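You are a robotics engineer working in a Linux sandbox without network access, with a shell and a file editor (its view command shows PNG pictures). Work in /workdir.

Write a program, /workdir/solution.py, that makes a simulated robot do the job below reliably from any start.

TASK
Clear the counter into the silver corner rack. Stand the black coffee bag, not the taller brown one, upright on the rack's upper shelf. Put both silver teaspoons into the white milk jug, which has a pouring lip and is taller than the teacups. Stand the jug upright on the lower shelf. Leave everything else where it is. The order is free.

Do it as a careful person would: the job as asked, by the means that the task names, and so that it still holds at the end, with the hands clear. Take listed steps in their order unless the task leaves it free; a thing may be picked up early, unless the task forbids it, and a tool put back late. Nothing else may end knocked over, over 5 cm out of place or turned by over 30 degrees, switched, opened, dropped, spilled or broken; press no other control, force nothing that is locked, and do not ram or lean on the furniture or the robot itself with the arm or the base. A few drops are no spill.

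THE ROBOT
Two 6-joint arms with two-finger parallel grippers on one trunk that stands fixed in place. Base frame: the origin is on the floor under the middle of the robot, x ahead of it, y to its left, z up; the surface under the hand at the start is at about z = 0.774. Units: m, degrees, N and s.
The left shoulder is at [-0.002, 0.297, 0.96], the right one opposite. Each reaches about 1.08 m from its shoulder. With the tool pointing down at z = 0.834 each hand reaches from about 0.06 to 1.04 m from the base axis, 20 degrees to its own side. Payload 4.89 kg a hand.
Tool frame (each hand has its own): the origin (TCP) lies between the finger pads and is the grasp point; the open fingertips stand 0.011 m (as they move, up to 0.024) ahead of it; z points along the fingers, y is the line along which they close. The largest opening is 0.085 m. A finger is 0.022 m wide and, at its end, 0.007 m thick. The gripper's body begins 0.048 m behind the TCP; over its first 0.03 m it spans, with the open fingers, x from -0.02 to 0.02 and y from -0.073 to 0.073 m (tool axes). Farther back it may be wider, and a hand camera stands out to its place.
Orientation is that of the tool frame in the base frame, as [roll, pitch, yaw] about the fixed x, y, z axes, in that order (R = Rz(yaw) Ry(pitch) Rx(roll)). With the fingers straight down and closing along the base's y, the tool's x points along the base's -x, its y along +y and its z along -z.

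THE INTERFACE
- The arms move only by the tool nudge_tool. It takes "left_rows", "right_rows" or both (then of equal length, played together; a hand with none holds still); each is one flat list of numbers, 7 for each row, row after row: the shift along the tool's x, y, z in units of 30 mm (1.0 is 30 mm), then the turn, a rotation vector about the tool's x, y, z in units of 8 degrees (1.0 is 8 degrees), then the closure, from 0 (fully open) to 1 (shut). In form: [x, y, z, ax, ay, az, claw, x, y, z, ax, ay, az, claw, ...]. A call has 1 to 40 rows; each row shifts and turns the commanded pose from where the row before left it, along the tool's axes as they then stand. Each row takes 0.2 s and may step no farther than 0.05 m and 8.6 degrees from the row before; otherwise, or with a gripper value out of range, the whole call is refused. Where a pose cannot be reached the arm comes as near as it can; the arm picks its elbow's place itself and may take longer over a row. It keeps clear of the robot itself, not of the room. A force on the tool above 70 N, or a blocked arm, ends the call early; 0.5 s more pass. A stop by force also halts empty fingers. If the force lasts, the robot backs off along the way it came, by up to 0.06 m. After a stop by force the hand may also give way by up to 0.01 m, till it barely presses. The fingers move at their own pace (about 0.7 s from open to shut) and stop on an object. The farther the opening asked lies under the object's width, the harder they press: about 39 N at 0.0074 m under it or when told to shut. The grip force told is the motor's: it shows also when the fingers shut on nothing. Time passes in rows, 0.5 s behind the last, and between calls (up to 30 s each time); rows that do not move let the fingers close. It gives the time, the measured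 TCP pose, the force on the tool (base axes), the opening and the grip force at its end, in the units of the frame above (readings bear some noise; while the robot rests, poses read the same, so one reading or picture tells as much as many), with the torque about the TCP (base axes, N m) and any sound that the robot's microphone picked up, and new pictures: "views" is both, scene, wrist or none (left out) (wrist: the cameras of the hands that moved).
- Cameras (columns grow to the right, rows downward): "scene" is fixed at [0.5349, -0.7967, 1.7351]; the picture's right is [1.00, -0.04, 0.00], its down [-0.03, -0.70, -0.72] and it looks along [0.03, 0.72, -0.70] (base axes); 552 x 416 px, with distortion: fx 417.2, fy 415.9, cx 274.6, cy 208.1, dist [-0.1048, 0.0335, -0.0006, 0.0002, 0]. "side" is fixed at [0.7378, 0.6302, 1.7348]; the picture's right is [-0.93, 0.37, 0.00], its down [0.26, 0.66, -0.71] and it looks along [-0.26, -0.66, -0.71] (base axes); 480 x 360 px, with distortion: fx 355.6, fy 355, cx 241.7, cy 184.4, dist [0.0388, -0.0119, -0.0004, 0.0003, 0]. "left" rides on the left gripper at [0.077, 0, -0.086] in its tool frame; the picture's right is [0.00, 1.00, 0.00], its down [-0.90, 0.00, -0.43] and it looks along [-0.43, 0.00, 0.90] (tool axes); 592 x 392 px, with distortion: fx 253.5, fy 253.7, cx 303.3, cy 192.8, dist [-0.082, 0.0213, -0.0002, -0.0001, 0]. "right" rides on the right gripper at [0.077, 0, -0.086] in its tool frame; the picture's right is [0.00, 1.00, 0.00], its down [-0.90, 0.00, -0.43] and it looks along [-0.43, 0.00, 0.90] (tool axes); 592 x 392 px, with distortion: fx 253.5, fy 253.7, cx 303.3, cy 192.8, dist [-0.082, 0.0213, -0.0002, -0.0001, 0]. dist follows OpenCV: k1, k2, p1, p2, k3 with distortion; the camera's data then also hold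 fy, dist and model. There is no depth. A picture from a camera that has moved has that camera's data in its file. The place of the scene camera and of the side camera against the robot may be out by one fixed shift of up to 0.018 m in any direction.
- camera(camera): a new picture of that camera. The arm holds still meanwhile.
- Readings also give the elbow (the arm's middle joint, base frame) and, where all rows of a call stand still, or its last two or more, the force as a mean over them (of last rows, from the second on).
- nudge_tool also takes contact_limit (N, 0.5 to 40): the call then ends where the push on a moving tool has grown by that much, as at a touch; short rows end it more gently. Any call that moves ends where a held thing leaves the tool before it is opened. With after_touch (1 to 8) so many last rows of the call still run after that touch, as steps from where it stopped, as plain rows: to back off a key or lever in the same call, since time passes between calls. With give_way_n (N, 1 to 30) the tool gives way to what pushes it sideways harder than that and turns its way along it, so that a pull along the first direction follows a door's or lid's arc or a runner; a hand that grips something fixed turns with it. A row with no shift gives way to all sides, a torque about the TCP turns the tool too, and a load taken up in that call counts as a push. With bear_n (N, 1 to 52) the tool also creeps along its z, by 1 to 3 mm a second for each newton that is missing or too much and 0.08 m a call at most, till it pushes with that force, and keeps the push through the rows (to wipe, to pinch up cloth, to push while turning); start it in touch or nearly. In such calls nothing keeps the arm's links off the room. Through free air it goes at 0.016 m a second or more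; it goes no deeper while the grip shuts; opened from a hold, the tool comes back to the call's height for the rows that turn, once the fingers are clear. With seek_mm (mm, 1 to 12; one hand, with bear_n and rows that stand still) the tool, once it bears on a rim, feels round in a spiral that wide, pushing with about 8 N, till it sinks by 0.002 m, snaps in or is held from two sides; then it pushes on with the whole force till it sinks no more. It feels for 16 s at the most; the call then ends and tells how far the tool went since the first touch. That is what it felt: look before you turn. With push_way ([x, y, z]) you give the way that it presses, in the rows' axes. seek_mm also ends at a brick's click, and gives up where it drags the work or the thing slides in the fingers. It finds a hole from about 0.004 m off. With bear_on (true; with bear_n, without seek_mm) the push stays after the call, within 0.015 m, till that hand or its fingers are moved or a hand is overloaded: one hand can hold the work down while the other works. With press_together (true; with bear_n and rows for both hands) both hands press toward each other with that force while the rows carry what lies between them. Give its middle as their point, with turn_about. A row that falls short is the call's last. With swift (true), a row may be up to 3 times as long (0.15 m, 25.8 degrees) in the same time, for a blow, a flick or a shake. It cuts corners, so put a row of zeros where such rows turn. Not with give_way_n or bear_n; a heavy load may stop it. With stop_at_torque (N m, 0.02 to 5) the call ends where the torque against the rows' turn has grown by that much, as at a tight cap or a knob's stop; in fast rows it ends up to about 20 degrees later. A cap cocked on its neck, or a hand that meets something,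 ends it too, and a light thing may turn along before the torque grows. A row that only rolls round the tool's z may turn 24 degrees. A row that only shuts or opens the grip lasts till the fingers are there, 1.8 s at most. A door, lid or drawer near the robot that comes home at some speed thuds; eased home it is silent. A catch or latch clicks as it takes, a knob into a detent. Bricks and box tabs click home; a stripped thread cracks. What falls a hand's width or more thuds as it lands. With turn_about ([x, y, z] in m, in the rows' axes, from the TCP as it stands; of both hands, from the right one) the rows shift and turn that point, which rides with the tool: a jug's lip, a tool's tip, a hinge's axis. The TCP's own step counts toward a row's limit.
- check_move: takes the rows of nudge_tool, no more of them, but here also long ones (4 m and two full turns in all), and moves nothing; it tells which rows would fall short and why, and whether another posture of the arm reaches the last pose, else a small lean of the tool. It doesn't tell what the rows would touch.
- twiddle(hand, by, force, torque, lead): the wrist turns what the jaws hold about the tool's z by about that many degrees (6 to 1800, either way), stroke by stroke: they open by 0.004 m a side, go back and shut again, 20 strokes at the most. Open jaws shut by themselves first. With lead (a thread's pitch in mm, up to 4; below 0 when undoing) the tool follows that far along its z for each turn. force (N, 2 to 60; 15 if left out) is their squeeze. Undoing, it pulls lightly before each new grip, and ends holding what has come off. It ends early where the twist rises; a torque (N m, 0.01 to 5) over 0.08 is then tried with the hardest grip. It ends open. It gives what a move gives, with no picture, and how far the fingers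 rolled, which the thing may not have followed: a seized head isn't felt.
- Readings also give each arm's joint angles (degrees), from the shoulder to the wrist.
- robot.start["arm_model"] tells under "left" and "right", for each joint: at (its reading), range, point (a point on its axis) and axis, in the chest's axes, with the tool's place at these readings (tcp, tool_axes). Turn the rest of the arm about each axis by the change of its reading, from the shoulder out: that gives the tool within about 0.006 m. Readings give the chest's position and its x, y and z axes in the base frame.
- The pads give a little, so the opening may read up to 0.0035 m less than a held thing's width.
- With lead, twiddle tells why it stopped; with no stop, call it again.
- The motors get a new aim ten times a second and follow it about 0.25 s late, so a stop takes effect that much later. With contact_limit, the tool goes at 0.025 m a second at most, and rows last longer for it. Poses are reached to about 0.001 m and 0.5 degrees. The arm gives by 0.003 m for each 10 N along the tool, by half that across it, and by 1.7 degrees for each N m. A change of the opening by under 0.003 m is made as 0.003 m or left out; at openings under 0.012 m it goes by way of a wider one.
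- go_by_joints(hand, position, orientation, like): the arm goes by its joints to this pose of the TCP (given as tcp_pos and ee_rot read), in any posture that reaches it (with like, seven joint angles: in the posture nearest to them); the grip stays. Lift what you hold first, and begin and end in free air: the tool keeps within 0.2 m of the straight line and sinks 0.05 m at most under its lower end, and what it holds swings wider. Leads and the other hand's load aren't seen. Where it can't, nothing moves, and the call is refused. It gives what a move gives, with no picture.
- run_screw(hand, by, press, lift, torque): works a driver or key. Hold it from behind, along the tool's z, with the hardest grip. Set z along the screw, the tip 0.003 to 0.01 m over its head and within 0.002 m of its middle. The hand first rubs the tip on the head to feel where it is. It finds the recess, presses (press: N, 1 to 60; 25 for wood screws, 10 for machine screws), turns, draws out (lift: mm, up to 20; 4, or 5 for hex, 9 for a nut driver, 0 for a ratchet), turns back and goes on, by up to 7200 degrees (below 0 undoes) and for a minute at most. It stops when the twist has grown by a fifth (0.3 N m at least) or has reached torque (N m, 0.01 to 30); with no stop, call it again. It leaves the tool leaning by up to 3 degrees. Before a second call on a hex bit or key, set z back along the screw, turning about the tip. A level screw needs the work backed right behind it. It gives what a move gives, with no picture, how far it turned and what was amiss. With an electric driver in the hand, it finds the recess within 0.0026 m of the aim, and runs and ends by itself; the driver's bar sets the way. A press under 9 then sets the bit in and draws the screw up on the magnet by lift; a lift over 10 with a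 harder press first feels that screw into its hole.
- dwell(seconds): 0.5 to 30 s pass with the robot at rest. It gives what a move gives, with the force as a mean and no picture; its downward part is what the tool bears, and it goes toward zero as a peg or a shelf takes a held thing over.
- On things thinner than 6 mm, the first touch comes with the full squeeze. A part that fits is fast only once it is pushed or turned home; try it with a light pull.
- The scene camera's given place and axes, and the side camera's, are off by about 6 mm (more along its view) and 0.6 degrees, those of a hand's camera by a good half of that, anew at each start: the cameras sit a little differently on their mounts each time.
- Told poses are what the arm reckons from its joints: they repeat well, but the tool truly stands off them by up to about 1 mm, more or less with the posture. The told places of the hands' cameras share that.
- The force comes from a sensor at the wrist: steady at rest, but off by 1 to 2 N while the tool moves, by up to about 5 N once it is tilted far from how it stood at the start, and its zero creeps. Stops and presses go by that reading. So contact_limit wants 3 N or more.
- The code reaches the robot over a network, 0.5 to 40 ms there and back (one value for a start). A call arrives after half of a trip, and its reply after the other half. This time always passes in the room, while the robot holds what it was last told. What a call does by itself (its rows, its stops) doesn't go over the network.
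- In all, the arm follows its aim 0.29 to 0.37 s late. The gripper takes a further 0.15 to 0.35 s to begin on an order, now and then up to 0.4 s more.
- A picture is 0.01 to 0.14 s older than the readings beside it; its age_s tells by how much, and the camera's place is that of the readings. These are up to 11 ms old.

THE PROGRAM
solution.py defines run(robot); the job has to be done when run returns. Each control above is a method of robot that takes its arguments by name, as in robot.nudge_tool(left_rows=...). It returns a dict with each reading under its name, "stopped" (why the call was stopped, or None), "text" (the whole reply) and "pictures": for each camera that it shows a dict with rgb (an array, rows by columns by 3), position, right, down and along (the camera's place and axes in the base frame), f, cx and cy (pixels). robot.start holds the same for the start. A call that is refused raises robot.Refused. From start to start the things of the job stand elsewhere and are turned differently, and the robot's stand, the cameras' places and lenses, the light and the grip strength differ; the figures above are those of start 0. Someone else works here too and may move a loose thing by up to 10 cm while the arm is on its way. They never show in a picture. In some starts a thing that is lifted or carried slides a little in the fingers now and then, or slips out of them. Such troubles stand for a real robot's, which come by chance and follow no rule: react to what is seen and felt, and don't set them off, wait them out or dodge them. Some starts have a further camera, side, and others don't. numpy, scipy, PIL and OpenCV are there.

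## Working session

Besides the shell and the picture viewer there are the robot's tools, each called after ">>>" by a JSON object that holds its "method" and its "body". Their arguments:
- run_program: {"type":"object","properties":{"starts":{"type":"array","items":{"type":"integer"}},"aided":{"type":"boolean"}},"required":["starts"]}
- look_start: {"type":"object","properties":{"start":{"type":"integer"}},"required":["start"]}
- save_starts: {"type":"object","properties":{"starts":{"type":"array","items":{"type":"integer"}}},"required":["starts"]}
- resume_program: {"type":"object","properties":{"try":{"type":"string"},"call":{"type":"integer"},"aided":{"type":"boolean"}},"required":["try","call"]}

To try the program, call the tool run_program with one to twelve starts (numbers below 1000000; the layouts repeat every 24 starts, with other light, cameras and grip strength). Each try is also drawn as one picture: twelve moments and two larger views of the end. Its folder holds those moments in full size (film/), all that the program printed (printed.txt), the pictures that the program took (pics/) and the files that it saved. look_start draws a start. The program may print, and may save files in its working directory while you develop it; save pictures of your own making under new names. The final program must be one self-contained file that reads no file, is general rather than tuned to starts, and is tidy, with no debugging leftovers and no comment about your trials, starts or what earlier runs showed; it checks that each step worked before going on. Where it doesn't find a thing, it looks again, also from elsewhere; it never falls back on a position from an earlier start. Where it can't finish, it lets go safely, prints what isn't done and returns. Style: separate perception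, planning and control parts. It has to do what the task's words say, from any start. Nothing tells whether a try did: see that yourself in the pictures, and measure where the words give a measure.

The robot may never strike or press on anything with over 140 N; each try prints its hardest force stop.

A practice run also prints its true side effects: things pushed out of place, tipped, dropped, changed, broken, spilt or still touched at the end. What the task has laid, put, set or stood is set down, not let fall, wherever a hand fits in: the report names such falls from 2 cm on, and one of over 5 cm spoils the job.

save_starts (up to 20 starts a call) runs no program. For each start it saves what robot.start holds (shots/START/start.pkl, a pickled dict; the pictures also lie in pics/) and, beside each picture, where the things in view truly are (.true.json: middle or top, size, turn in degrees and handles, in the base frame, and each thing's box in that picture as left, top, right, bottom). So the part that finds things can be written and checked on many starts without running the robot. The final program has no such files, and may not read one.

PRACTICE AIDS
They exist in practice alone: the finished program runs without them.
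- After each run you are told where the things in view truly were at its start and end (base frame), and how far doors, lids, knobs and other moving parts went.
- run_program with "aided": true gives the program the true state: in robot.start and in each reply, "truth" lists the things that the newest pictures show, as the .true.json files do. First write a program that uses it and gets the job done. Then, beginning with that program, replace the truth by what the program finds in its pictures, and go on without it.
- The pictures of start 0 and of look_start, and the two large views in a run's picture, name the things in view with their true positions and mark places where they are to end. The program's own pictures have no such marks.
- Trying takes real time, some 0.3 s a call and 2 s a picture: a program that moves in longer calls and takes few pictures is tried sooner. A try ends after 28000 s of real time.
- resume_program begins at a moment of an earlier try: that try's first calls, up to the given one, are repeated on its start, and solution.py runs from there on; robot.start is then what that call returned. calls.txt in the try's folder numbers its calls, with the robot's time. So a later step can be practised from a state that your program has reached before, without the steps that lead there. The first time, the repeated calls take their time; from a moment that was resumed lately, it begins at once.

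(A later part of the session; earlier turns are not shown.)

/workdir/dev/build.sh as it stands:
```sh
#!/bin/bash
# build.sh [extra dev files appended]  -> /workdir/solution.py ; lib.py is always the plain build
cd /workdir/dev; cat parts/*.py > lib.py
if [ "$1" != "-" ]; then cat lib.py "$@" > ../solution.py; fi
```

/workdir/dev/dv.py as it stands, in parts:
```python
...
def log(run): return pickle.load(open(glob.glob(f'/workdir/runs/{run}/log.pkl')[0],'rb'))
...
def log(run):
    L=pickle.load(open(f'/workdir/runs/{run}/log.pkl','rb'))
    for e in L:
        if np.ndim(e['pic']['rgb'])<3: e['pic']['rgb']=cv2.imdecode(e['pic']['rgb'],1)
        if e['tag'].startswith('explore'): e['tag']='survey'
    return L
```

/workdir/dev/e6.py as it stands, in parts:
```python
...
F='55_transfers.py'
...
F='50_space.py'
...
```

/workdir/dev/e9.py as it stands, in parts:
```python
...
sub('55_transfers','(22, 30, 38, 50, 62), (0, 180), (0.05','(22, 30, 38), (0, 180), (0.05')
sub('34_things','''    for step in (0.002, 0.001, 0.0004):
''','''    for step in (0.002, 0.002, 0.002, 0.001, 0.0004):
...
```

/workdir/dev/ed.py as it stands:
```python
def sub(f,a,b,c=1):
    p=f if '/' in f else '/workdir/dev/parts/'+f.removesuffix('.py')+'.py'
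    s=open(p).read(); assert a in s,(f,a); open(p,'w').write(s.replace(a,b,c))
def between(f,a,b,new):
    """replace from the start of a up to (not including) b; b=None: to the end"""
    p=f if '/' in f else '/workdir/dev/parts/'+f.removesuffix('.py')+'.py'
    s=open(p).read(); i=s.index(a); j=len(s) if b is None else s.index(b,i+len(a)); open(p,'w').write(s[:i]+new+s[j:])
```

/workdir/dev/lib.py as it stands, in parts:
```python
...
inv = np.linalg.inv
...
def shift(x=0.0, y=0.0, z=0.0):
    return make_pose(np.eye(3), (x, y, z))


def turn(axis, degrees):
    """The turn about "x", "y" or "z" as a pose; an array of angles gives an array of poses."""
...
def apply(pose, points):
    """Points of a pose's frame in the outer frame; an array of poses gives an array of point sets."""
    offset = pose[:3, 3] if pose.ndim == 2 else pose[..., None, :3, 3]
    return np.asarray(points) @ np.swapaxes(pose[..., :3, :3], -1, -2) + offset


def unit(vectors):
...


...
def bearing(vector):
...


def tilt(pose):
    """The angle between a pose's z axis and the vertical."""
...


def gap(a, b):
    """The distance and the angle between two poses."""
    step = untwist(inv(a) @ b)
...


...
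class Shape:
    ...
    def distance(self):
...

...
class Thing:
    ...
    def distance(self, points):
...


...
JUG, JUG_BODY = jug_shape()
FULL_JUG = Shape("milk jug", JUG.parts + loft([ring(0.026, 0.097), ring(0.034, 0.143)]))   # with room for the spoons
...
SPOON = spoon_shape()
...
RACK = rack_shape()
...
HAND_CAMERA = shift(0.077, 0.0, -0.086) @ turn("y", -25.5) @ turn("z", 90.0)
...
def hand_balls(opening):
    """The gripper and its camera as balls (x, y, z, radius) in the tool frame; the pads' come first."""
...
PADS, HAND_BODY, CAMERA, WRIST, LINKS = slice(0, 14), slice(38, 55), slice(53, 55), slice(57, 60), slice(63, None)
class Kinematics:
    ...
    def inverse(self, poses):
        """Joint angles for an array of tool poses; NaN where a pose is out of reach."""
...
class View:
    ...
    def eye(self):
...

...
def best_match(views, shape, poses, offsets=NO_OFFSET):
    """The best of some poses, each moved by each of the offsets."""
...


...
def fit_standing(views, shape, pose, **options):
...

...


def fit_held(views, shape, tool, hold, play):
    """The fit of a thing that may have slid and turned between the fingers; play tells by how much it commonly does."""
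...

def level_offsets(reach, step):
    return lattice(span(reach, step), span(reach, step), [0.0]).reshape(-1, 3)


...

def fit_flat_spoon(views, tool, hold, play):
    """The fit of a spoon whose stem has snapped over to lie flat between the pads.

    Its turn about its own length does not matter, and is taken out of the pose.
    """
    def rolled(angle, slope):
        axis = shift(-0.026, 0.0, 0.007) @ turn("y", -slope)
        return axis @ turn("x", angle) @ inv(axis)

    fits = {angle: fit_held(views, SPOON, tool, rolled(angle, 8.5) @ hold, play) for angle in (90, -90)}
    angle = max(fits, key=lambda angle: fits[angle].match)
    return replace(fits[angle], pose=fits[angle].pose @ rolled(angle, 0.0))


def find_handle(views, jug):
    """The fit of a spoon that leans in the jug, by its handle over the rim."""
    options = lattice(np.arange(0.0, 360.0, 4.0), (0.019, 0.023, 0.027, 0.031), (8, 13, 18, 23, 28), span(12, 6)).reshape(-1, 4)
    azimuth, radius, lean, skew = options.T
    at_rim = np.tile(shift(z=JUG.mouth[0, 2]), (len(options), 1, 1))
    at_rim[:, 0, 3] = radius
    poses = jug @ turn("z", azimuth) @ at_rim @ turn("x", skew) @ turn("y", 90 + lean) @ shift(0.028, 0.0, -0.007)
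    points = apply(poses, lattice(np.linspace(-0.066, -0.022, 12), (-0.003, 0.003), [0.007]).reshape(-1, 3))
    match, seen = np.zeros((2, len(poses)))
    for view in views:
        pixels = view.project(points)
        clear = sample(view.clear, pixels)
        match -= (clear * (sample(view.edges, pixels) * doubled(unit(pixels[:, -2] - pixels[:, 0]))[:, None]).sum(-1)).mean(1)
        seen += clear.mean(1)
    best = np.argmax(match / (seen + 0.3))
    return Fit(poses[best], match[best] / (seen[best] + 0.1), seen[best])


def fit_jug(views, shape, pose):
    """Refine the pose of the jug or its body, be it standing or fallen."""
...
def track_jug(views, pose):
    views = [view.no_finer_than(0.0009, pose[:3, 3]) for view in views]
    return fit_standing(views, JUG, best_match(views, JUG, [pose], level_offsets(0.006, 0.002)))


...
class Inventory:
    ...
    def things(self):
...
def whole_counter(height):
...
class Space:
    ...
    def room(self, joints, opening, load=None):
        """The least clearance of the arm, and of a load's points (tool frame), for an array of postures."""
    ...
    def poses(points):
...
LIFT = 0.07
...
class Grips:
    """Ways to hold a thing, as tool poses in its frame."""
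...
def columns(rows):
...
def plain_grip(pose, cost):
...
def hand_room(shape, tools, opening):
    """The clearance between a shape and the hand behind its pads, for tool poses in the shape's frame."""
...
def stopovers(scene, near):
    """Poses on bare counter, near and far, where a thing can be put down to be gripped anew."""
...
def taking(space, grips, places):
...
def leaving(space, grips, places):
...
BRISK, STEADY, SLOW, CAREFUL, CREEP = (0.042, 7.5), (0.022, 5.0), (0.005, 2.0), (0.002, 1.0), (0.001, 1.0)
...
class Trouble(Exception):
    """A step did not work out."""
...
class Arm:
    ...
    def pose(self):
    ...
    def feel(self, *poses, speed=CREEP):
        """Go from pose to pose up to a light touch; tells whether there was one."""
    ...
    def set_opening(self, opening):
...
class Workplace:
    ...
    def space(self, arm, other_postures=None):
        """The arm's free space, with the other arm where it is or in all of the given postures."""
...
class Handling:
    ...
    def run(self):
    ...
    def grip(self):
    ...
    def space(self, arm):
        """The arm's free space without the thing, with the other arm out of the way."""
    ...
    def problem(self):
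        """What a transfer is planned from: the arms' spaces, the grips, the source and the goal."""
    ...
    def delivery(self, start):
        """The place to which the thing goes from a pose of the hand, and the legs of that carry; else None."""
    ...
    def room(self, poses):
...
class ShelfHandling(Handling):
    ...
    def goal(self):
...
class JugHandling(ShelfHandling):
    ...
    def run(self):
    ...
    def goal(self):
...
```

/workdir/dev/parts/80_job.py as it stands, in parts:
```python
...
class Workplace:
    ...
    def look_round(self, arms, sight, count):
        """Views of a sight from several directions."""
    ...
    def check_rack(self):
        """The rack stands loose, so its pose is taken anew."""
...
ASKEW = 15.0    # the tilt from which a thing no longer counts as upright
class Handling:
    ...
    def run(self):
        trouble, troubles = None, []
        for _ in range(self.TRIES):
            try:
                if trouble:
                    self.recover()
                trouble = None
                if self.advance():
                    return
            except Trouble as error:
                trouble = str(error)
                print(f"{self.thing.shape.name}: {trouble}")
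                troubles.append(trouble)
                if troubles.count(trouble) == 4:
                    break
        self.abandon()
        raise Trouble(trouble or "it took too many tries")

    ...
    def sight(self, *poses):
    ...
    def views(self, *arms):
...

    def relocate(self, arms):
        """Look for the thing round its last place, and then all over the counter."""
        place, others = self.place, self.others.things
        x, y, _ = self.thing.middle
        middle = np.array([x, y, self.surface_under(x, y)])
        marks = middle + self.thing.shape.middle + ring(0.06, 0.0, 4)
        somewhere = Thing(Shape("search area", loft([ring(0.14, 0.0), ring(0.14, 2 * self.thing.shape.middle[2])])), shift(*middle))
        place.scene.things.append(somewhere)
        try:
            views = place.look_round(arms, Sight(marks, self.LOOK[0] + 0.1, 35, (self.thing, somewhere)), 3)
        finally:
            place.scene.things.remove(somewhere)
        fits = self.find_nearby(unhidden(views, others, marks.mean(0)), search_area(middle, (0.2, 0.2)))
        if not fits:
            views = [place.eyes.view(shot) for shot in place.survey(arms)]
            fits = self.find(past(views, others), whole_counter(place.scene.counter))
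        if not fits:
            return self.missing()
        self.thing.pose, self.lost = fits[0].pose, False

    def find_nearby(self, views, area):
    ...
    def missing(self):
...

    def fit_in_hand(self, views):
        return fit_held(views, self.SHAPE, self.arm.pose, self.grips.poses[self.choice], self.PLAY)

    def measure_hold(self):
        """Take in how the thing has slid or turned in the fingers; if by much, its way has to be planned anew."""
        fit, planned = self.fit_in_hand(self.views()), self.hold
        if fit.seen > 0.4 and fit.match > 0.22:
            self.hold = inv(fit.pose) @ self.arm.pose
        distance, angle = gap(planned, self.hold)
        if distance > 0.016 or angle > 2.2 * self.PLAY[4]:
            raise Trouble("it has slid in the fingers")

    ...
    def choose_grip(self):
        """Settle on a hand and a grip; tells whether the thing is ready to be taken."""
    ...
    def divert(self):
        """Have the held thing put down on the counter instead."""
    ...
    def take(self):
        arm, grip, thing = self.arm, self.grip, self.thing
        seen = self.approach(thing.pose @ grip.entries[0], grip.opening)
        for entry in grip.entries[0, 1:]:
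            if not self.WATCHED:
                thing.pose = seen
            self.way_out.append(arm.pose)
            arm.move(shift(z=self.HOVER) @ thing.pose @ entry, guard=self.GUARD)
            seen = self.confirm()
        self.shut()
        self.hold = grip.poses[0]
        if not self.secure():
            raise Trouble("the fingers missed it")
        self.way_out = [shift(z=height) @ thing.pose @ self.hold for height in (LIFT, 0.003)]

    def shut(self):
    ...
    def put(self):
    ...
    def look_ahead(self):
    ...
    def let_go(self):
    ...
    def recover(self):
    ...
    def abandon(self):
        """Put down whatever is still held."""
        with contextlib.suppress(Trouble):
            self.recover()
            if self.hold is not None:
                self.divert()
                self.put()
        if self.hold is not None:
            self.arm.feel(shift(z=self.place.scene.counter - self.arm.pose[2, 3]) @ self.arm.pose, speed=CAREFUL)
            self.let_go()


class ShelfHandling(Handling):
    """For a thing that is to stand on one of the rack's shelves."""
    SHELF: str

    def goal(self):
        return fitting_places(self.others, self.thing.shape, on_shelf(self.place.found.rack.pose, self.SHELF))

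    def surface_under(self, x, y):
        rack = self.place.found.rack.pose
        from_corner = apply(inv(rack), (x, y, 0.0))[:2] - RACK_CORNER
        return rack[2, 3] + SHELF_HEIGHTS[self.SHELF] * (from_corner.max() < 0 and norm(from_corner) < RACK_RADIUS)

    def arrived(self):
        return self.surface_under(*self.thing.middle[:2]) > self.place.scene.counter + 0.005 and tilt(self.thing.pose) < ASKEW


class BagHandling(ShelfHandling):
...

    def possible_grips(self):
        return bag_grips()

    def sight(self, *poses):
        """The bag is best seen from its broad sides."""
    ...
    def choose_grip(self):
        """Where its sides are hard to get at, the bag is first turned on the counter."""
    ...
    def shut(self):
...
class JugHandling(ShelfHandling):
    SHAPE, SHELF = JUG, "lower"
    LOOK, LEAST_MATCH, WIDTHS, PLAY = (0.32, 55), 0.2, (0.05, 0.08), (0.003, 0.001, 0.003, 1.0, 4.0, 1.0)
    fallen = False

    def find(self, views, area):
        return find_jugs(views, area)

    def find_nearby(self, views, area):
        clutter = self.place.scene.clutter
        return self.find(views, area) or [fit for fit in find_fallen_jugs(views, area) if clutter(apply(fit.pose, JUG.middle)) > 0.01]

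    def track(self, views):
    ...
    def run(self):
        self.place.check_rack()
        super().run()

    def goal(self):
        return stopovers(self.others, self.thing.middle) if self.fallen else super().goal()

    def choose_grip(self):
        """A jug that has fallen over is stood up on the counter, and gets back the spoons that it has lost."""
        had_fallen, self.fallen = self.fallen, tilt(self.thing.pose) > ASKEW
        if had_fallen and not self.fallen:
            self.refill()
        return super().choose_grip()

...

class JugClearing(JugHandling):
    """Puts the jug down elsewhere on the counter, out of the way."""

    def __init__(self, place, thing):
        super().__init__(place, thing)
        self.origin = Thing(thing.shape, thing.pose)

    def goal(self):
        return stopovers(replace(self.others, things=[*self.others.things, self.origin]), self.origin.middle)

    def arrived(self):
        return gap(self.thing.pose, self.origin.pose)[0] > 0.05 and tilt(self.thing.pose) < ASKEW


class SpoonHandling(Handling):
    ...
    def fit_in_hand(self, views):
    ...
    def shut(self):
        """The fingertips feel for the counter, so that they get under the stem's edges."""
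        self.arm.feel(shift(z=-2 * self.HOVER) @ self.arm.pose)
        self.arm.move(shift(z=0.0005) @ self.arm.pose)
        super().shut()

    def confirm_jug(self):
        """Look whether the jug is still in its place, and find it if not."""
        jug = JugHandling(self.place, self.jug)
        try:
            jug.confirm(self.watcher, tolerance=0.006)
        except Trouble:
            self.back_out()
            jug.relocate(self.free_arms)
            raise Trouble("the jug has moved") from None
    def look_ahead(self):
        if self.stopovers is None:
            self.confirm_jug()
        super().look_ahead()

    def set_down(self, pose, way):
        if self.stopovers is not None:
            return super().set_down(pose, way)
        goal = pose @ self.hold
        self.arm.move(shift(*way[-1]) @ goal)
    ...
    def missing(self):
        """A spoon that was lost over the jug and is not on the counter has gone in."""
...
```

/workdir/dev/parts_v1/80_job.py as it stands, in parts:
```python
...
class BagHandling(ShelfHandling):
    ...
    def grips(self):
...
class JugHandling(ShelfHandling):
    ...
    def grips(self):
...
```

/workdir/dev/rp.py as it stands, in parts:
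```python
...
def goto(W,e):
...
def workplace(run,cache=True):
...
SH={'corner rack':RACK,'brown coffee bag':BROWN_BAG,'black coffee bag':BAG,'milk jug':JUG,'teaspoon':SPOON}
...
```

```bash
cd /workdir/dev; S='spoon|jug' ./tr.sh 37 135 | awk '/== tea/{n++} n>1' | awk '/ (spoon) [0-9]/{l=$0; next} /delivery/{if(l)print l; l=""} {print}' | cut -c1-110 | head -90
```

```text
242 == teaspoon
242 plan left 5.0 [0.57 -0 -0.82]
242 delivery (([0.589, -0.069, 0.853]), 102, 2)
264 stop 8 touch [-0.3, -1.4, 2.6] 0.0185
262 #40 spoon 0.56/1.0 moved 2 [1 -3 1] yaw 5
267 delivery (([0.589, -0.069, 0.853]), 102, 2)
284 #41 jug 0.53/1.0 moved 2 [0 -2 -0] yaw 2
284 #43 held 0.30/1.3 [-11 -0 28 0 -15 -0] [-4 -23 1.] yaw -29 tilt 99/98
284 #43 held 0.20/0.3 [7 0 -15 0 -65 -0] [28 24 11.] yaw 57 tilt 100/95
284 TROUBLE it has slid in the fingers in look_ahead/look_ahead
284 delivery (([0.596, -0.06 , 0.853]), -178, 3)
295 #44 jug 0.46/1.0 moved 2 [1 -0 -0] yaw 1
295 #46 held 0.11/0.8 [-4 -0 1 -0 1 -0] [2 12 2.] yaw -159 tilt 91/90
295 #46 held 0.09/1.6 [28 6 28 -0 69 -0] [-51 22 -7.] yaw -171 tilt 91/98
314 stop 36 touch [2.5, 0.9, -0.2] 0.0029
314 #47 jug 0.45/0.9 moved 7 [2 -1 -0] yaw 3 tilt 1/0
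314 TROUBLE it is not where it was expected in set_down/confirm_jug
334 #50 find_jugs ['0.48/2.8 [0.593 -0.058 0.777] 10']
334 TROUBLE the jug has moved in set_down/confirm_jug
334 delivery (([0.589, -0.064, 0.853]), 150, 2)
342 #51 jug 0.45/1.0 moved 1 [3 -1 1] yaw 1
342 #53 held 0.42/1.1 [3 1 8 -0 -4 0] [-3 12 2.] yaw -169 tilt 91/91
342 #53 held 0.37/0.6 [-8 1 21 0 -69 -0] [-2 39 5.] yaw 23 tilt 91/104
342 TROUBLE it has slid in the fingers in look_ahead/look_ahead
342 delivery (([0.585, -0.068, 0.853]), 110, 2)
347 #54 jug 0.45/1.0 moved 2 [3 -0 1] yaw 1
347 #56 held 0.42/0.9 [6 2 17 0 -35 -0] [3 -7 4.] yaw 2 tilt 90/88
347 #56 held 0.26/0.9 [3 2 12 0 -33 0] [9 6 6.] yaw 36 tilt 90/107
347 TROUBLE it has slid in the fingers in look_ahead/look_ahead
347 delivery (([0.586, -0.067, 0.853]), 120, 2)
351 #57 jug 0.46/1.0 moved 2 [3 -1 1] yaw 1
351 #59 held 0.37/0.9 [2 2 12 0 -43 -0] [10 -14 5.] yaw 163 tilt 91/90
351 #59 held 0.21/0.8 [-5 -0 -2 -0 -10 0] [14 -13 9.] yaw -37 tilt 91/105
359 stop 26 touch [0.5, 1.5, -0.1] 0.0024
360 stop 3 touch [0.6, 1.0, 0.2] 0.0024
360 TROUBLE it does not go in in set_down
363 delivery (([0.589, -0.055, 0.853]), -150, 2)
369 #60 jug 0.44/1.0 moved 2 [3 -1 1] yaw 1
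369 #62 held 0.42/1.3 [14 2 16 0 -29 -0] [-0 2 4.] yaw -3 tilt 90/90
369 #62 held 0.32/1.1 [17 2 12 -0 -35 0] [4 -3 4.] yaw -58 tilt 90/106
369 TROUBLE it has slid in the fingers in look_ahead/look_ahead
369 delivery (([0.47 , -0.085, 0.777]), -90, 3)
377 stop 23 the held thing left the tool [1.3, 2.1, 1.2] 0.0
377 TROUBLE 23 the held thing left the tool in 
385 stop 35 touch [1.2, 1.5, 2.1] 0.0
391 TROUBLE it has slid in the fingers in 
408 find_rack 3 (([0.899, -0.078, 0.777]), -93.1)
408 == milk jug
408 plan right 14.5 [0.84 -0.22 -0.5 ]
408 plan left 22.8 [0.84 -0.22 -0.5 ]
408 delivery (([0.88 , -0.095, 0.79 ]), 57, 6)
433 #66 jug 0.49/1.0 moved 1 [2 -0 1] yaw -0
435 #67 jug 0.46/1.0 moved 0 [2 -1 1] yaw -2
437 #68 jug 0.36/1.0 moved 1 [2 -0 0] yaw -2
440 #69 jug 0.43/0.6 moved 3 [-1 1 1] yaw -0
442 delivery None
453 TROUBLE there is no way to its place in 
468 #72 find_jugs ['0.49/2.8 [0.593 -0.059 0.777] 10']
468 plan right 19.2 [0.75 0.43 -0.5 ]
468 plan right 21.7 [0.75 0.43 -0.5 ]
468 delivery (([0.861, -0.112, 0.79 ]), 12, 4)
488 #73 jug 0.37/1.0 moved 5 [5 3 1] yaw -1
490 #74 jug 0.38/1.0 moved 0 [5 3 1] yaw -2
492 #75 jug 0.36/1.0 moved 1 [4 1 1] yaw -3
495 #76 jug 0.45/0.8 moved 7 [-3 -3 1] yaw -4
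497 delivery None
509 TROUBLE there is no way to its place in 
527 #79 find_jugs ['0.55/2.8 [0.593 -0.059 0.777] 10']
527 plan right 22.7 [0.75 0.43 -0.5 ]
527 plan right 28.7 [0.75 0.43 -0.5 ]
527 delivery (([0.861, -0.112, 0.79 ]), 12, 4)
546 #80 jug 0.36/1.0 moved 5 [5 3 1] yaw -1
548 #81 jug 0.36/1.0 moved 1 [5 3 1] yaw -1
551 #82 jug 0.37/1.0 moved 1 [4 3 1] yaw -1
553 #83 jug 0.45/0.8 moved 8 [-3 -2 1] yaw -2
555 delivery None
566 TROUBLE there is no way to its place in 
582 #86 find_jugs ['0.52/2.8 [0.595 -0.058 0.777] 9']
582 plan right 27.4 [0.75 0.43 -0.5 ]
582 plan right 36.2 [0.75 0.43 -0.5 ]
582 delivery (([0.861, -0.112, 0.79 ]), 12, 3)
602 #87 jug 0.34/1.0 moved 6 [5 4 1] yaw 0
604 #88 jug 0.41/1.0 moved 0 [5 3 1] yaw -0
606 #89 jug 0.38/1.0 moved 1 [4 2 1] yaw -1
609 #90 jug 0.44/0.8 moved 7 [-2 -1 0] yaw -1
610 delivery None
622 TROUBLE there is no way to its place in 
629 end
```

```bash
cd /workdir/dev; for s in 130 132 139 123; do echo "--- $s"; ./tr.sh 37 $s | awk '/dev drop/{p=1} p' | grep -E "find_|fallen|TROU|==|handle|plan|held" | cut -c1-130 | head -14; done; ./tr.sh 37 130 | grep -B3 "fell short"| cut -c1-130;  ./tr.sh 37 126 | grep -B6 "does not go"| cut -c1-130
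```

```text
--- 130
373 TROUBLE dev drop in 
395 #57 find_jugs []
395 #57 find_jugs ['0.62/3.0 [0.602 0.11 0.819] 29', '0.39/1.9 [0.625 0.239 0.81 ] 68']
395 fallen ['0.62 [2 2 0] yaw -0 tilt 96/94', '0.39 true-seen [-98 28 -47.] yaw -39 tilt 96/91']
395 plan left 2.1 [0.66 0.66 -0.37]
438 #63 held 0.43/1.2 [-8 0 6 -1 -0 1] [1 0 -2.] yaw -3 tilt 2/1
493 #75 find_spoons ['0.67/3.9 [0.545 0.108 0.777] 152']
493 #75 handle 0.35/5.0 [87 -26 -72] yaw -176 tilt 13/108
493 == teaspoon
493 plan left 11.0 [0.34 -0.23 -0.91]
493 plan right 7.3 [0.09 -0 -1 ]
519 TROUBLE the fingers missed it in take
543 #82 find_spoons ['0.64/2.2 [0.544 0.111 0.777] 158']
543 plan left 11.5 [0.34 -0.23 -0.91]
--- 132
358 TROUBLE dev drop in 
375 #58 find_jugs []
375 #58 find_jugs ['0.60/3.0 [0.694 0.256 0.821] 149']
375 fallen ['0.60 [1 -1 -0] yaw 0 tilt 96/94']
375 plan left 8.8 [0.61 -0.61 -0.5 ]
425 #64 held 0.66/1.0 [1 -0 2 0 -1 -0] [-0 1 -1.] yaw 1 tilt 1/1
481 #76 find_spoons ['0.73/6.7 [0.729 0.369 0.781] -117']
481 #76 handle 0.42/3.4 [108 -191 -169] yaw -149 tilt 5/98
481 == teaspoon
481 plan left 11.1 [0.34 0.23 -0.91]
481 plan left 7.8 [0.09 -0 -1 ]
505 TROUBLE the fingers missed it in take
526 #83 find_spoons ['0.75/3.0 [0.735 0.367 0.781] -119', '0.64/3.0 [0.773 0.341 0.781] -112']
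526 plan left 12.2 [0.34 0.23 -0.91]
--- 139
253 TROUBLE dev drop in 
277 #41 find_jugs []
277 #41 find_jugs ['0.64/3.0 [0.629 0.243 0.82 ] 96']
277 fallen ['0.64 [1 1 -1] yaw -0 tilt 96/94']
277 plan None inf 
277 TROUBLE neither hand can get at it in 
295 #44 find_jugs []
295 #44 find_jugs ['0.69/2.9 [0.628 0.242 0.822] 97', '0.46/1.7 [0.872 0.063 0.797] -49']
295 fallen ['0.69 [0 -1 -0] yaw -1 tilt 96/95', '0.46 true-seen [-269 69 -165.] yaw 145 tilt 96/48']
295 plan None inf 
295 TROUBLE neither hand can get at it in 
320 #47 find_jugs []
320 #47 find_jugs ['0.69/2.9 [0.629 0.242 0.822] 97']
320 fallen ['0.69 [1 -1 -1] yaw -1 tilt 96/95']
--- 123
278 TROUBLE dev drop in 
298 #46 find_jugs []
298 #46 find_jugs ['0.46/3.0 [0.622 -0.091 0.808] -14']
298 fallen ['0.46 [1 2 -6] yaw 10 tilt 93/85']
298 plan left 1.6 [0.75 -0.43 -0.5 ]
324 TROUBLE it is not where it was expected in take
346 #53 find_jugs []
346 #53 find_jugs ['0.60/3.0 [0.619 -0.089 0.816] -3']
346 fallen ['0.60 [1 0 -2] yaw -1 tilt 93/95']
346 plan left 2.1 [0.66 -0.66 -0.37]
373 TROUBLE it is not where it was expected in take
394 #60 find_jugs []
394 #60 find_jugs ['0.58/3.0 [0.619 -0.089 0.816] -3']
394 fallen ['0.58 [1 -0 -2] yaw -1 tilt 93/95']
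200 #33 spoon 0.38/0.9 moved 5 [5 1 -1] yaw -2
203 stop 10 touch[-0.7, -0.5, 0.2] 0.0185
206 delivery (([0.41 , 0.44 , 0.777]), -90, 1)
216 TROUBLE the right arm fell short in 
174 stop 9 touch [-0.3, 0.2, -0.1] 0.0181
176 delivery (([0.514, 0.047, 0.841]), 84, 2)
192 #32 jug 0.54/1.0 moved 1 [0 1 -2] yaw 2
192 #34 held 0.51/1.0 [-1 -0 -1 -0 3 0] [1 -1 -1.] yaw -3 tilt 86/83
206 stop 17 touch [0.8, -0.2, 0.3] 0.0076
207 stop 3 touch [1.0, -0.1, -0.5] 0.0076
207 TROUBLE it does not go in in set_down
```

```bash
cd /workdir/dev; export OMP_NUM_THREADS=1; cat >> rp.py <<'E'
def handling(run,i):
    """the Handling as it stood at logged picture i"""
    W=workplace('%03d_start%s'%(int(run.split('_')[0]),run.split('_')[1])); e=W.log[i]; goto(W,e); _S['truth']=e['truth']
    W.scene.things=T=[Thing(SH[n],p) for n,p in e['things'] if n in SH]; F=W.found
    F.rack,F.jug=[[t for t in T if t.shape is s][0] for s in (RACK,JUG)]; th=[t for t in T if np.allclose(t.pose,e['expect'])][0]
    if sum(t.shape is SPOON for t in T)<2: F.jug.shape=FULL_JUG
    np.set_printoptions(precision=3,suppress=True,linewidth=200)
    return W,e,{'b':BagHandling,'m':JugHandling,'t':SpoonHandling}[e['what'][0]](W,th)
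E
cat > t55.py <<'E'
from rp import *
import lib
def w(space,start,goal,o,load,f=plan_level_carry):
    q=space.arm.inverse(np.array([start,goal])); r=f(space,start,goal,o,load); print(space.wary,q.round().tolist(),space.room(q,o,load).round(3),round(bearing(start[:3,2])),round(bearing(goal[:3,2])),r and len(r)); return r
lib.plan_level_carry=w
for i in (69,76):
    W,e,h=handling('37_135',i); h.arm=W.arms['right']; hold=inv(h.thing.pose)@h.arm.pose; h.choice=np.argmin([sum(gap(hold,p)*np.array([1000,1])) for p in h.grips.poses]); h.hold=h.grip.poses[0]
    c=leaving(h.space(h.arm),h.grip,h.goal())[:,0]; print(i,np.isfinite(c).sum(),c.min()); h.delivery(shift(z=LIFT)@h.thing.pose@h.hold)
W,e,h=handling('37_126',34); J=W.found.jug.pose; a=min(W.arms.values(),key=lambda a:a.opening); print(a.hand,(inv(J)@a.pose)[:3],apply(inv(J)@h.thing.pose,(.07,0,.01)),[t for t in e['truth'] if 'jug' in t['name']][0],J[:3,3],bearing(J[:3,0]))
E
python t55.py; sed -n '/^def jug_shape/,/^def /p' parts/20_shapes.py; ./tr.sh 37 126 | sed -n '/does not go/,$p' | sed -n 2,7p;  ./tr.sh 37 123 | grep -B2 "^3[27]. TROU"
```

```text
69 33 2.041828224140519
True [[33.0, 37.0, 119.0, 211.0, 120.0, 19.0], [-3.0, 36.0, 119.0, 206.0, 53.0, -26.0]] [0.    0.015] -2 42 None
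False [[33.0, 37.0, 119.0, 211.0, 120.0, 19.0], [-3.0, 36.0, 119.0, 206.0, 53.0, -26.0]] [0.    0.064] -2 42 None
76 60 3.998975262889344
True [[12.0, 32.0, 129.0, 217.0, 63.0, -17.0], [-5.0, 32.0, 123.0, 205.0, 51.0, -28.0]] [0.   0.02] 43 42 None
False [[12.0, 32.0, 129.0, 217.0, 63.0, -17.0], [-5.0, 32.0, 123.0, 205.0, 51.0, -28.0]] [0.    0.064] 43 42 None
left [[-0.109  0.985  0.136 -0.004]
 [ 0.619  0.174 -0.766  0.016]
 [-0.778  0.001 -0.628  0.257]] [-0.002  0.006  0.155] {'name': 'milk jug', 'centre': [0.525, 0.043, 0.814], 'size': [0.115, 0.075, 0.1], 'yaw': -15.0, 'tilt': 0, 'foot_top_z': [0.764, 0.864], 'handles': [[0.576, 0.029, 0.828]]} [0.508 0.047 0.766] -16.05393543839159
def jug_shape():
    """The handle points along +x and the lip along -x."""
    belly = [(0.0265, 0.0), (0.0325, 0.010), (0.0365, 0.022), (0.0375, 0.034), (0.0365, 0.046), (0.0335, 0.060)]
    neck = [belly[-1], (0.0300, 0.076), (0.0295, 0.088), (0.0312, 0.0975)]
    lip = np.array([(-0.0385, 0.003, 0.099), (-0.0385, -0.003, 0.099), (-0.020, 0.024, 0.0975),
                    (-0.020, -0.024, 0.0975), (-0.0295, 0.0, 0.082)])
    loop = np.array([(0.035, 0.028), (0.049, 0.032), (0.062, 0.043), (0.071, 0.056), (0.0725, 0.068),
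                     (0.067, 0.080), (0.056, 0.088), (0.043, 0.089), (0.029, 0.082)])
    across = unit(np.gradient(loop, axis=0))[:, ::-1] * (1, -1)
    section = ring(1.0, 0.0, 8)
    handle = [np.c_[x + 0.0045 * a * section[:, 0], 0.007 * section[:, 1], z + 0.0045 * b * section[:, 0]]
              for (x, z), (a, b) in zip(loop, across)]
    parts = [np.vstack([ring(*level) for level in belly]), *loft([ring(*level) for level in neck])]
    mouth = ring(0.0268, 0.0965)
    return Shape("milk jug", parts + [lip] + loft(handle), mouth), Shape("jug's body", parts, mouth)


def spoon_shape():
212 delivery (([0.507, 0.048, 0.84 ]), 44, 2)
217 #35 jug 0.57/1.0 moved 1 [0 1 -2] yaw 2
217 #37 held 0.56/0.9 [-1 0 0 0 3 -0] [0 0 1.] yaw -1 tilt 82/80
235 stop 36 touch [-0.2, 0.2, -0.4] 0.0076
235 #38 jug 0.60/0.8 moved 1 [-0 1 -2] yaw 2 tilt 1/0
235 down dz 3.3 0.0076
322 #49 jug 0.22/1.0 moved 4 [2 1 -6] yaw 9 tilt 93/85
324 #50 jug 0.11/0.9 moved 4 [-2 -1 -7] yaw 9 tilt 93/85
324 TROUBLE it is not where it was expected in take
--
371 #56 jug 0.32/1.0 moved 4 [-1 -0 2] yaw -0 tilt 93/95
373 #57 jug 0.15/0.8 moved 1 [-0 -0 2] yaw -0 tilt 93/95
373 TROUBLE it is not where it was expected in take
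```

```bash
cd /workdir/dev; export OMP_NUM_THREADS=1; for f in ../runs/0{27,28,35,37}_*/trace.txt; do awk -v f=$f '/== tea/{p=1} /== milk/{p=0} p&&/ held [0-9]/{ if($2==k){print f; c=5}; k=$2; prev2=prev; prev=$0} c>0{ if(c==5) print prev2; if($0~/held|TROU|down/)print; c--}' $f; done | sed -E 's/  +/ /g; s/\. / /g; s/true-seen//' | cut -c1-100 | grep -v "037_start135" | head -40; cat > t57.py <<'E'
from rp import *
import lib
W,e,h=handling('37_139',44); h.fallen=True; sp,G,src,goal=h.problem(); print((inv(W.found.rack.pose)@h.thing.pose)[:3])
rows=[];keys=[]
for yaw,pitch,roll,height in itertools.product(range(-60,61,15),(-10,0,8,15,22),(0,180),(.05,.064,.078)):
    pose=shift(z=height)@turn('z',yaw)@turn('y',90+pitch)@turn('z',roll)
    if min(hand_room(FULL_JUG,pose,.085),(JUG.distance(apply(pose,hand_balls(.085)[PADS,:3]))-.004).min())>.002: rows.append(plain_grip(pose,0)); keys.append((yaw,pitch,roll,height))
G=Grips(*columns(rows),width=.07,opening=.085)
for k,s in sp.items():
    c=taking(s,G,src)[0]; ok=np.nonzero(np.isfinite(c))[0]; l=leaving(s,G[ok],goal).min(0,initial=np.inf); print(k,[(keys[i],round(float(c[i])),round(float(x),0)) for i,x in zip(ok,l)][:14])
E
python t57.py
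```

```text
../runs/028_start102/trace.txt
333s/558 #49 held 0.11/1.0 [ 1 -0 2 0 1 -0.]  [1 1 7.] yaw 81 tilt 100/98
333s/559 #49 held 0.46/1.1 [-0 0 5 -0 1 0.]  [2 3 1.] yaw 18 tilt 100/98
333s/559 TROUBLE it has slid in the fingers in look_ahead/look_ahead
337s/568 #52 held 0.14/1.1 [ 4 -1 2 0 3 -0.]  [-3 2 6.] yaw -170 tilt 92/106
../runs/028_start102/trace.txt
337s/568 #52 held 0.14/1.1 [ 4 -1 2 0 3 -0.]  [-3 2 6.] yaw -170 tilt 92/106
337s/568 #52 held 0.39/1.1 [ 3 -1 2 -0 -1 1.]  [0 0 1.] yaw 131 tilt 92/90
352s/593 TROUBLE it does not go in in set_down
../runs/028_start102/trace.txt
359s/604 #55 held 0.16/1.1 [ 8 -1 1 0 -4 -0.]  [-2 3 5.] yaw 147 tilt 92/106
359s/605 #55 held 0.42/1.1 [ 4 -1 3 -0 -1 1.]  [-0 -0 1.] yaw 63 tilt 92/90
375s/627 TROUBLE it does not go in in set_down
../runs/028_start102/trace.txt
384s/642 #58 held 0.18/1.5 [30 -5 23 0 51 0.]  [-42 -16 -5.] yaw 30 tilt 92/102
384s/643 #58 held 0.26/0.9 [ 5 -0 2 -0 -3 0.]  [-1 1 2.] yaw 13 tilt 92/90
403s/669 down dz -0.5 open 0.003
../runs/028_start106/trace.txt
286s/522 #43 held 0.18/0.6 [ 0 -0 1 1 -4 -0.]  [1 1 1.] yaw -28 tilt 99/98
286s/522 #43 held 0.28/0.7 [27 0 17 0 7 0.]  [-34 4 2.] yaw -96 tilt 99/98
286s/522 TROUBLE it has slid in the fingers in look_ahead/look_ahead
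293s/536 #46 held 0.39/1.3 [ 5 -1 2 -0 -11 -0.]  [-1 1 -0.] yaw 4 tilt 108/107
../runs/028_start106/trace.txt
293s/536 #46 held 0.39/1.3 [ 5 -1 2 -0 -11 -0.]  [-1 1 -0.] yaw 4 tilt 108/107
293s/536 #46 held 0.27/1.4 [ -1 0 -0 -0 -10 1.]  [4 0 6.] yaw 66 tilt 108/89
293s/536 TROUBLE it has slid in the fingers in look_ahead/look_ahead
309s/565 #49 held 0.44/1.0 [ 4 0 4 1 -12 -1.]  [-0 -1 1.] yaw -110 tilt 91/89
../runs/028_start106/trace.txt
309s/565 #49 held 0.44/1.0 [ 4 0 4 1 -12 -1.]  [-0 -1 1.] yaw -110 tilt 91/89
309s/565 #49 held 0.26/1.0 [ 10 2 7 0 -15 -0.]  [-6 1 4.] yaw 174 tilt 91/107
324s/588 down dz 1.9 open 0.0027
../runs/028_start106/trace.txt
530s/819 #81 held 0.16/0.3 [15 -0 -8 1 60 0.]  [-26 -15 2.] yaw 33 tilt 90/82
530s/820 #81 held 0.18/0.9 [-0 0 0 -0 -5 1.]  [5 2 1.] yaw 2 tilt 90/89
537s/828 down dz 1.6 open 0.0027
537s/828 down dz 1.6 open 0.0027
../runs/035_start114/trace.txt
226s/420 #33 held 0.37/1.4 [-1 -0 2 0 -4 0.]  [ 0 -0 1.] yaw -1 tilt 87/89
226s/421 #33 held 0.20/1.3 [-1 0 -2 0 3 0.]  [-5 -5 6.] yaw -18 tilt 87/88
234s/429 down dz 3.8 open 0.0032
[[-0.018  0.08   0.997 -0.237]
 [ 0.984 -0.173  0.032 -0.026]
 [ 0.175  0.982 -0.076  0.038]]
left [((-60, -10, 0, 0.064), 12, inf), ((-60, -10, 0, 0.078), 13, inf), ((-60, -10, 180, 0.064), 12, inf), ((-60, -10, 180, 0.078), 13, inf), ((-60, 0, 0, 0.05), 9, inf), ((-60, 0, 180, 0.05), 9, inf)]
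right [((-60, -10, 0, 0.064), 12, inf), ((-60, -10, 0, 0.078), 13, inf), ((-60, -10, 180, 0.064), 12, inf), ((-60, -10, 180, 0.078), 13, inf), ((-60, 0, 0, 0.05), 9, inf), ((-60, 0, 0, 0.064), 5, inf), ((-60, 0, 0, 0.078), 13, inf), ((-60, 0, 180, 0.05), 9, inf), ((-60, 0, 180, 0.064), 5, inf), ((-60, 0, 180, 0.078), 13, inf), ((-60, 8, 0, 0.05), 7, inf), ((-60, 8, 0, 0.064), 7, inf), ((-60, 8, 0, 0.078), 9, inf), ((-60, 8, 180, 0.05), 8, inf)]
```

```bash
cd /workdir/dev; export OMP_NUM_THREADS=1; sed -i 's/for i,x in zip(ok,l)\]/for i,x in zip(ok,l) if x<1e3]/' t57.py; python t57.py; cat > e10.py <<'E'
from ed import *
between('34_things','def fit_flat_spoon','def find_handle','')
between('80_job','''    def fit_in_hand(self, views):
        if self''','    def possible_grips','')
between('80_job','    def fit_in_hand(','    def measure_hold','')
sub('80_job','''        fit, planned = self.fit_in_hand(self.views()), self.hold
''','''        fit, planned = fit_held(self.views(), self.SHAPE, self.arm.pose, self.grips.poses[self.choice], self.PLAY), self.hold
''')
sub('80_job','''        super().shut()
''','''        super().shut()
        if self.snapped_over:
            self.arm.set_opening(self.grip.opening)
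            raise Trouble("the fingers did not get it by its edges")

    @property
    def snapped_over(self):
        """A stem that lies flat between the pads works its way out of them."""
        return self.arm.opening < 0.0045
''')
sub('80_job','''        if self.stopovers is None:
            self.confirm_jug()
        super().look_ahead()
''','''        if self.stopovers is None:
            if self.snapped_over:
                self.divert()
                raise Trouble("it has turned over in the fingers")
            self.confirm_jug()
        if not self.snapped_over:
            super().look_ahead()
''')
sub('34_things','return fit_standing(views, JUG, best_match(views, JUG, [pose], level','return fit_jug(views, JUG, best_match(views, JUG, [pose], level')
sub('80_job','''                thing.pose = seen
''','''                thing.pose = corrected(thing.pose, seen, (arm.pose @ HAND_CAMERA)[:3, 3])
''')
sub('34_things','''def level_offsets(''','''def corrected(pose, seen, eye):
    """A pose as set right by a single look, which tells little about the distance from the eye."""
    ray = unit(pose[:3, 3] - eye) * (1, 1, 0)
    return shift(*ray * ((pose - seen)[:3, 3] @ ray)) @ seen


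def level_offsets(''')
sub('80_job','''        self.place.check_rack()
''','''        self.place.check_rack()
        self.lost = True
''')
sub('80_job','troubles.count(trouble) == 4','troubles.count(trouble) == 7')
between('80_job','''        """Put down whatever is still held."""''','class ShelfHandling','''        """Put down whatever is still held, and see where the thing is left."""
        for _ in range(3):
            with contextlib.suppress(Trouble):
                self.recover()
                if self.hold is None:
                    return self.relocate(self.free_arms)
                self.divert()
                return self.put()
        if self.hold is not None:
            self.arm.feel(shift(z=self.place.scene.counter - self.arm.pose[2, 3]) @ self.arm.pose, speed=CAREFUL)
            self.let_go()


''')
# search split from relocate; refill loop
sub('80_job','''    def relocate(self, arms):
        """Look for the thing round its last place, and then all over the counter."""''','''    def relocate(self, arms):
        fits = self.search(arms)
        if not fits:
            return self.missing()
        self.thing.pose, self.lost = fits[0].pose, False

    def search(self, arms):
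        """Look for the thing round its last place, and then all over the counter; gives its fits."""''')
sub('80_job','''whole_counter(place.scene.counter))
        if not fits:
            return self.missing()
        self.thing.pose, self.lost = fits[0].pose, False
''','''whole_counter(place.scene.counter))
        return fits
''')
between('80_job','''        had_fallen, self''','class JugClearing','''        fall, self.fall = self.fall, self.thing.pose if tilt(self.thing.pose) > ASKEW else None
        if fall is not None and self.fall is None and self.refill(apply(fall, JUG.mouth).mean(0)):
            self.lost = True
            return False
        return super().choose_grip()

    def refill(self, spill):
        """Put back the spoons that lie about; tells whether there were any."""
        place, in_jug = self.place, self.place.found.in_jug
        for count in range(2):
            spoon = SpoonHandling(place, Thing(SPOON, shift(*spill)))
            fits = spoon.search(self.free_arms)
            if not fits:
                return count > 0
            handle = find_handle(place.look_round(self.free_arms, spoon.sight(), 2), self.thing.pose)
            in_jug[:] = [inv(self.thing.pose) @ handle.pose] if handle.match > 0.3 else []
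            spoon.thing.pose = fits[0].pose
            place.scene.things.append(spoon.thing)
            spoon.run()
        return True


''')
sub('80_job','    fallen = False\n','    fall = None    # its pose while it lies fallen\n')
sub('80_job','return stopovers(self.others, self.thing.middle) if self.fallen else super().goal()','return super().goal() if self.fall is None else stopovers(self.others, self.thing.middle)')
E
python e10.py; ./build.sh -; grep -n "fallen\|relocate(\|free_arms" parts/80_job.py; grep -h " handle " ../runs/03[57]_*/trace.txt | awk '{printf "%s ",$4}'
```

```text
[[-0.018  0.08   0.997 -0.237]
 [ 0.984 -0.173  0.032 -0.026]
 [ 0.175  0.982 -0.076  0.038]]
left []
right [((-60, 8, 180, 0.078), 11, 3.0), ((-60, 15, 180, 0.05), 609, 4.0)]
157:            self.relocate(self.free_arms)
175:    def free_arms(self):
199:    def relocate(self, arms):
410:                    return self.relocate(self.free_arms)
497:    fall = None    # its pose while it lies fallen
504:        return self.find(views, area) or [fit for fit in find_fallen_jugs(views, area) if clutter(apply(fit.pose, JUG.middle)) > 0.01]
521:        """A jug that has fallen over is stood up on the counter, and gets back the spoons that it has lost."""
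533:            fits = spoon.search(self.free_arms)
536:            handle = find_handle(place.look_round(self.free_arms, spoon.sight(), 2), self.thing.pose)
623:            jug.relocate(self.free_arms)
659:        self.settle(self.place.look_round(self.free_arms, self.sight(), 2))
0.47/2.0 0.58/2.0 0.57/2.0 0.64/1.9 0.38/2.0 0.50/2.0 0.60/2.0 0.59/2.0 0.60/2.0 0.66/1.0 0.43/2.0 0.53/2.0 0.59/2.0 0.38/2.0 0.45/2.0 0.35/2.0 0.40/2.0 0.57/2.0 0.59/2.0 0.52/2.0 0.50/2.0 0.63/2.0 0.43/2.0 0.44/2.0 0.48/7.5 0.44/2.0 0.44/2.0 0.64/2.0 0.60/1.9 0.48/6.6 0.48/2.0 0.49/2.0 0.35/5.0 0.39/2.0 0.46/2.0 0.45/2.0 0.42/3.4 0.47/2.0 0.65/2.0 0.46/2.0 0.48/2.0 
```

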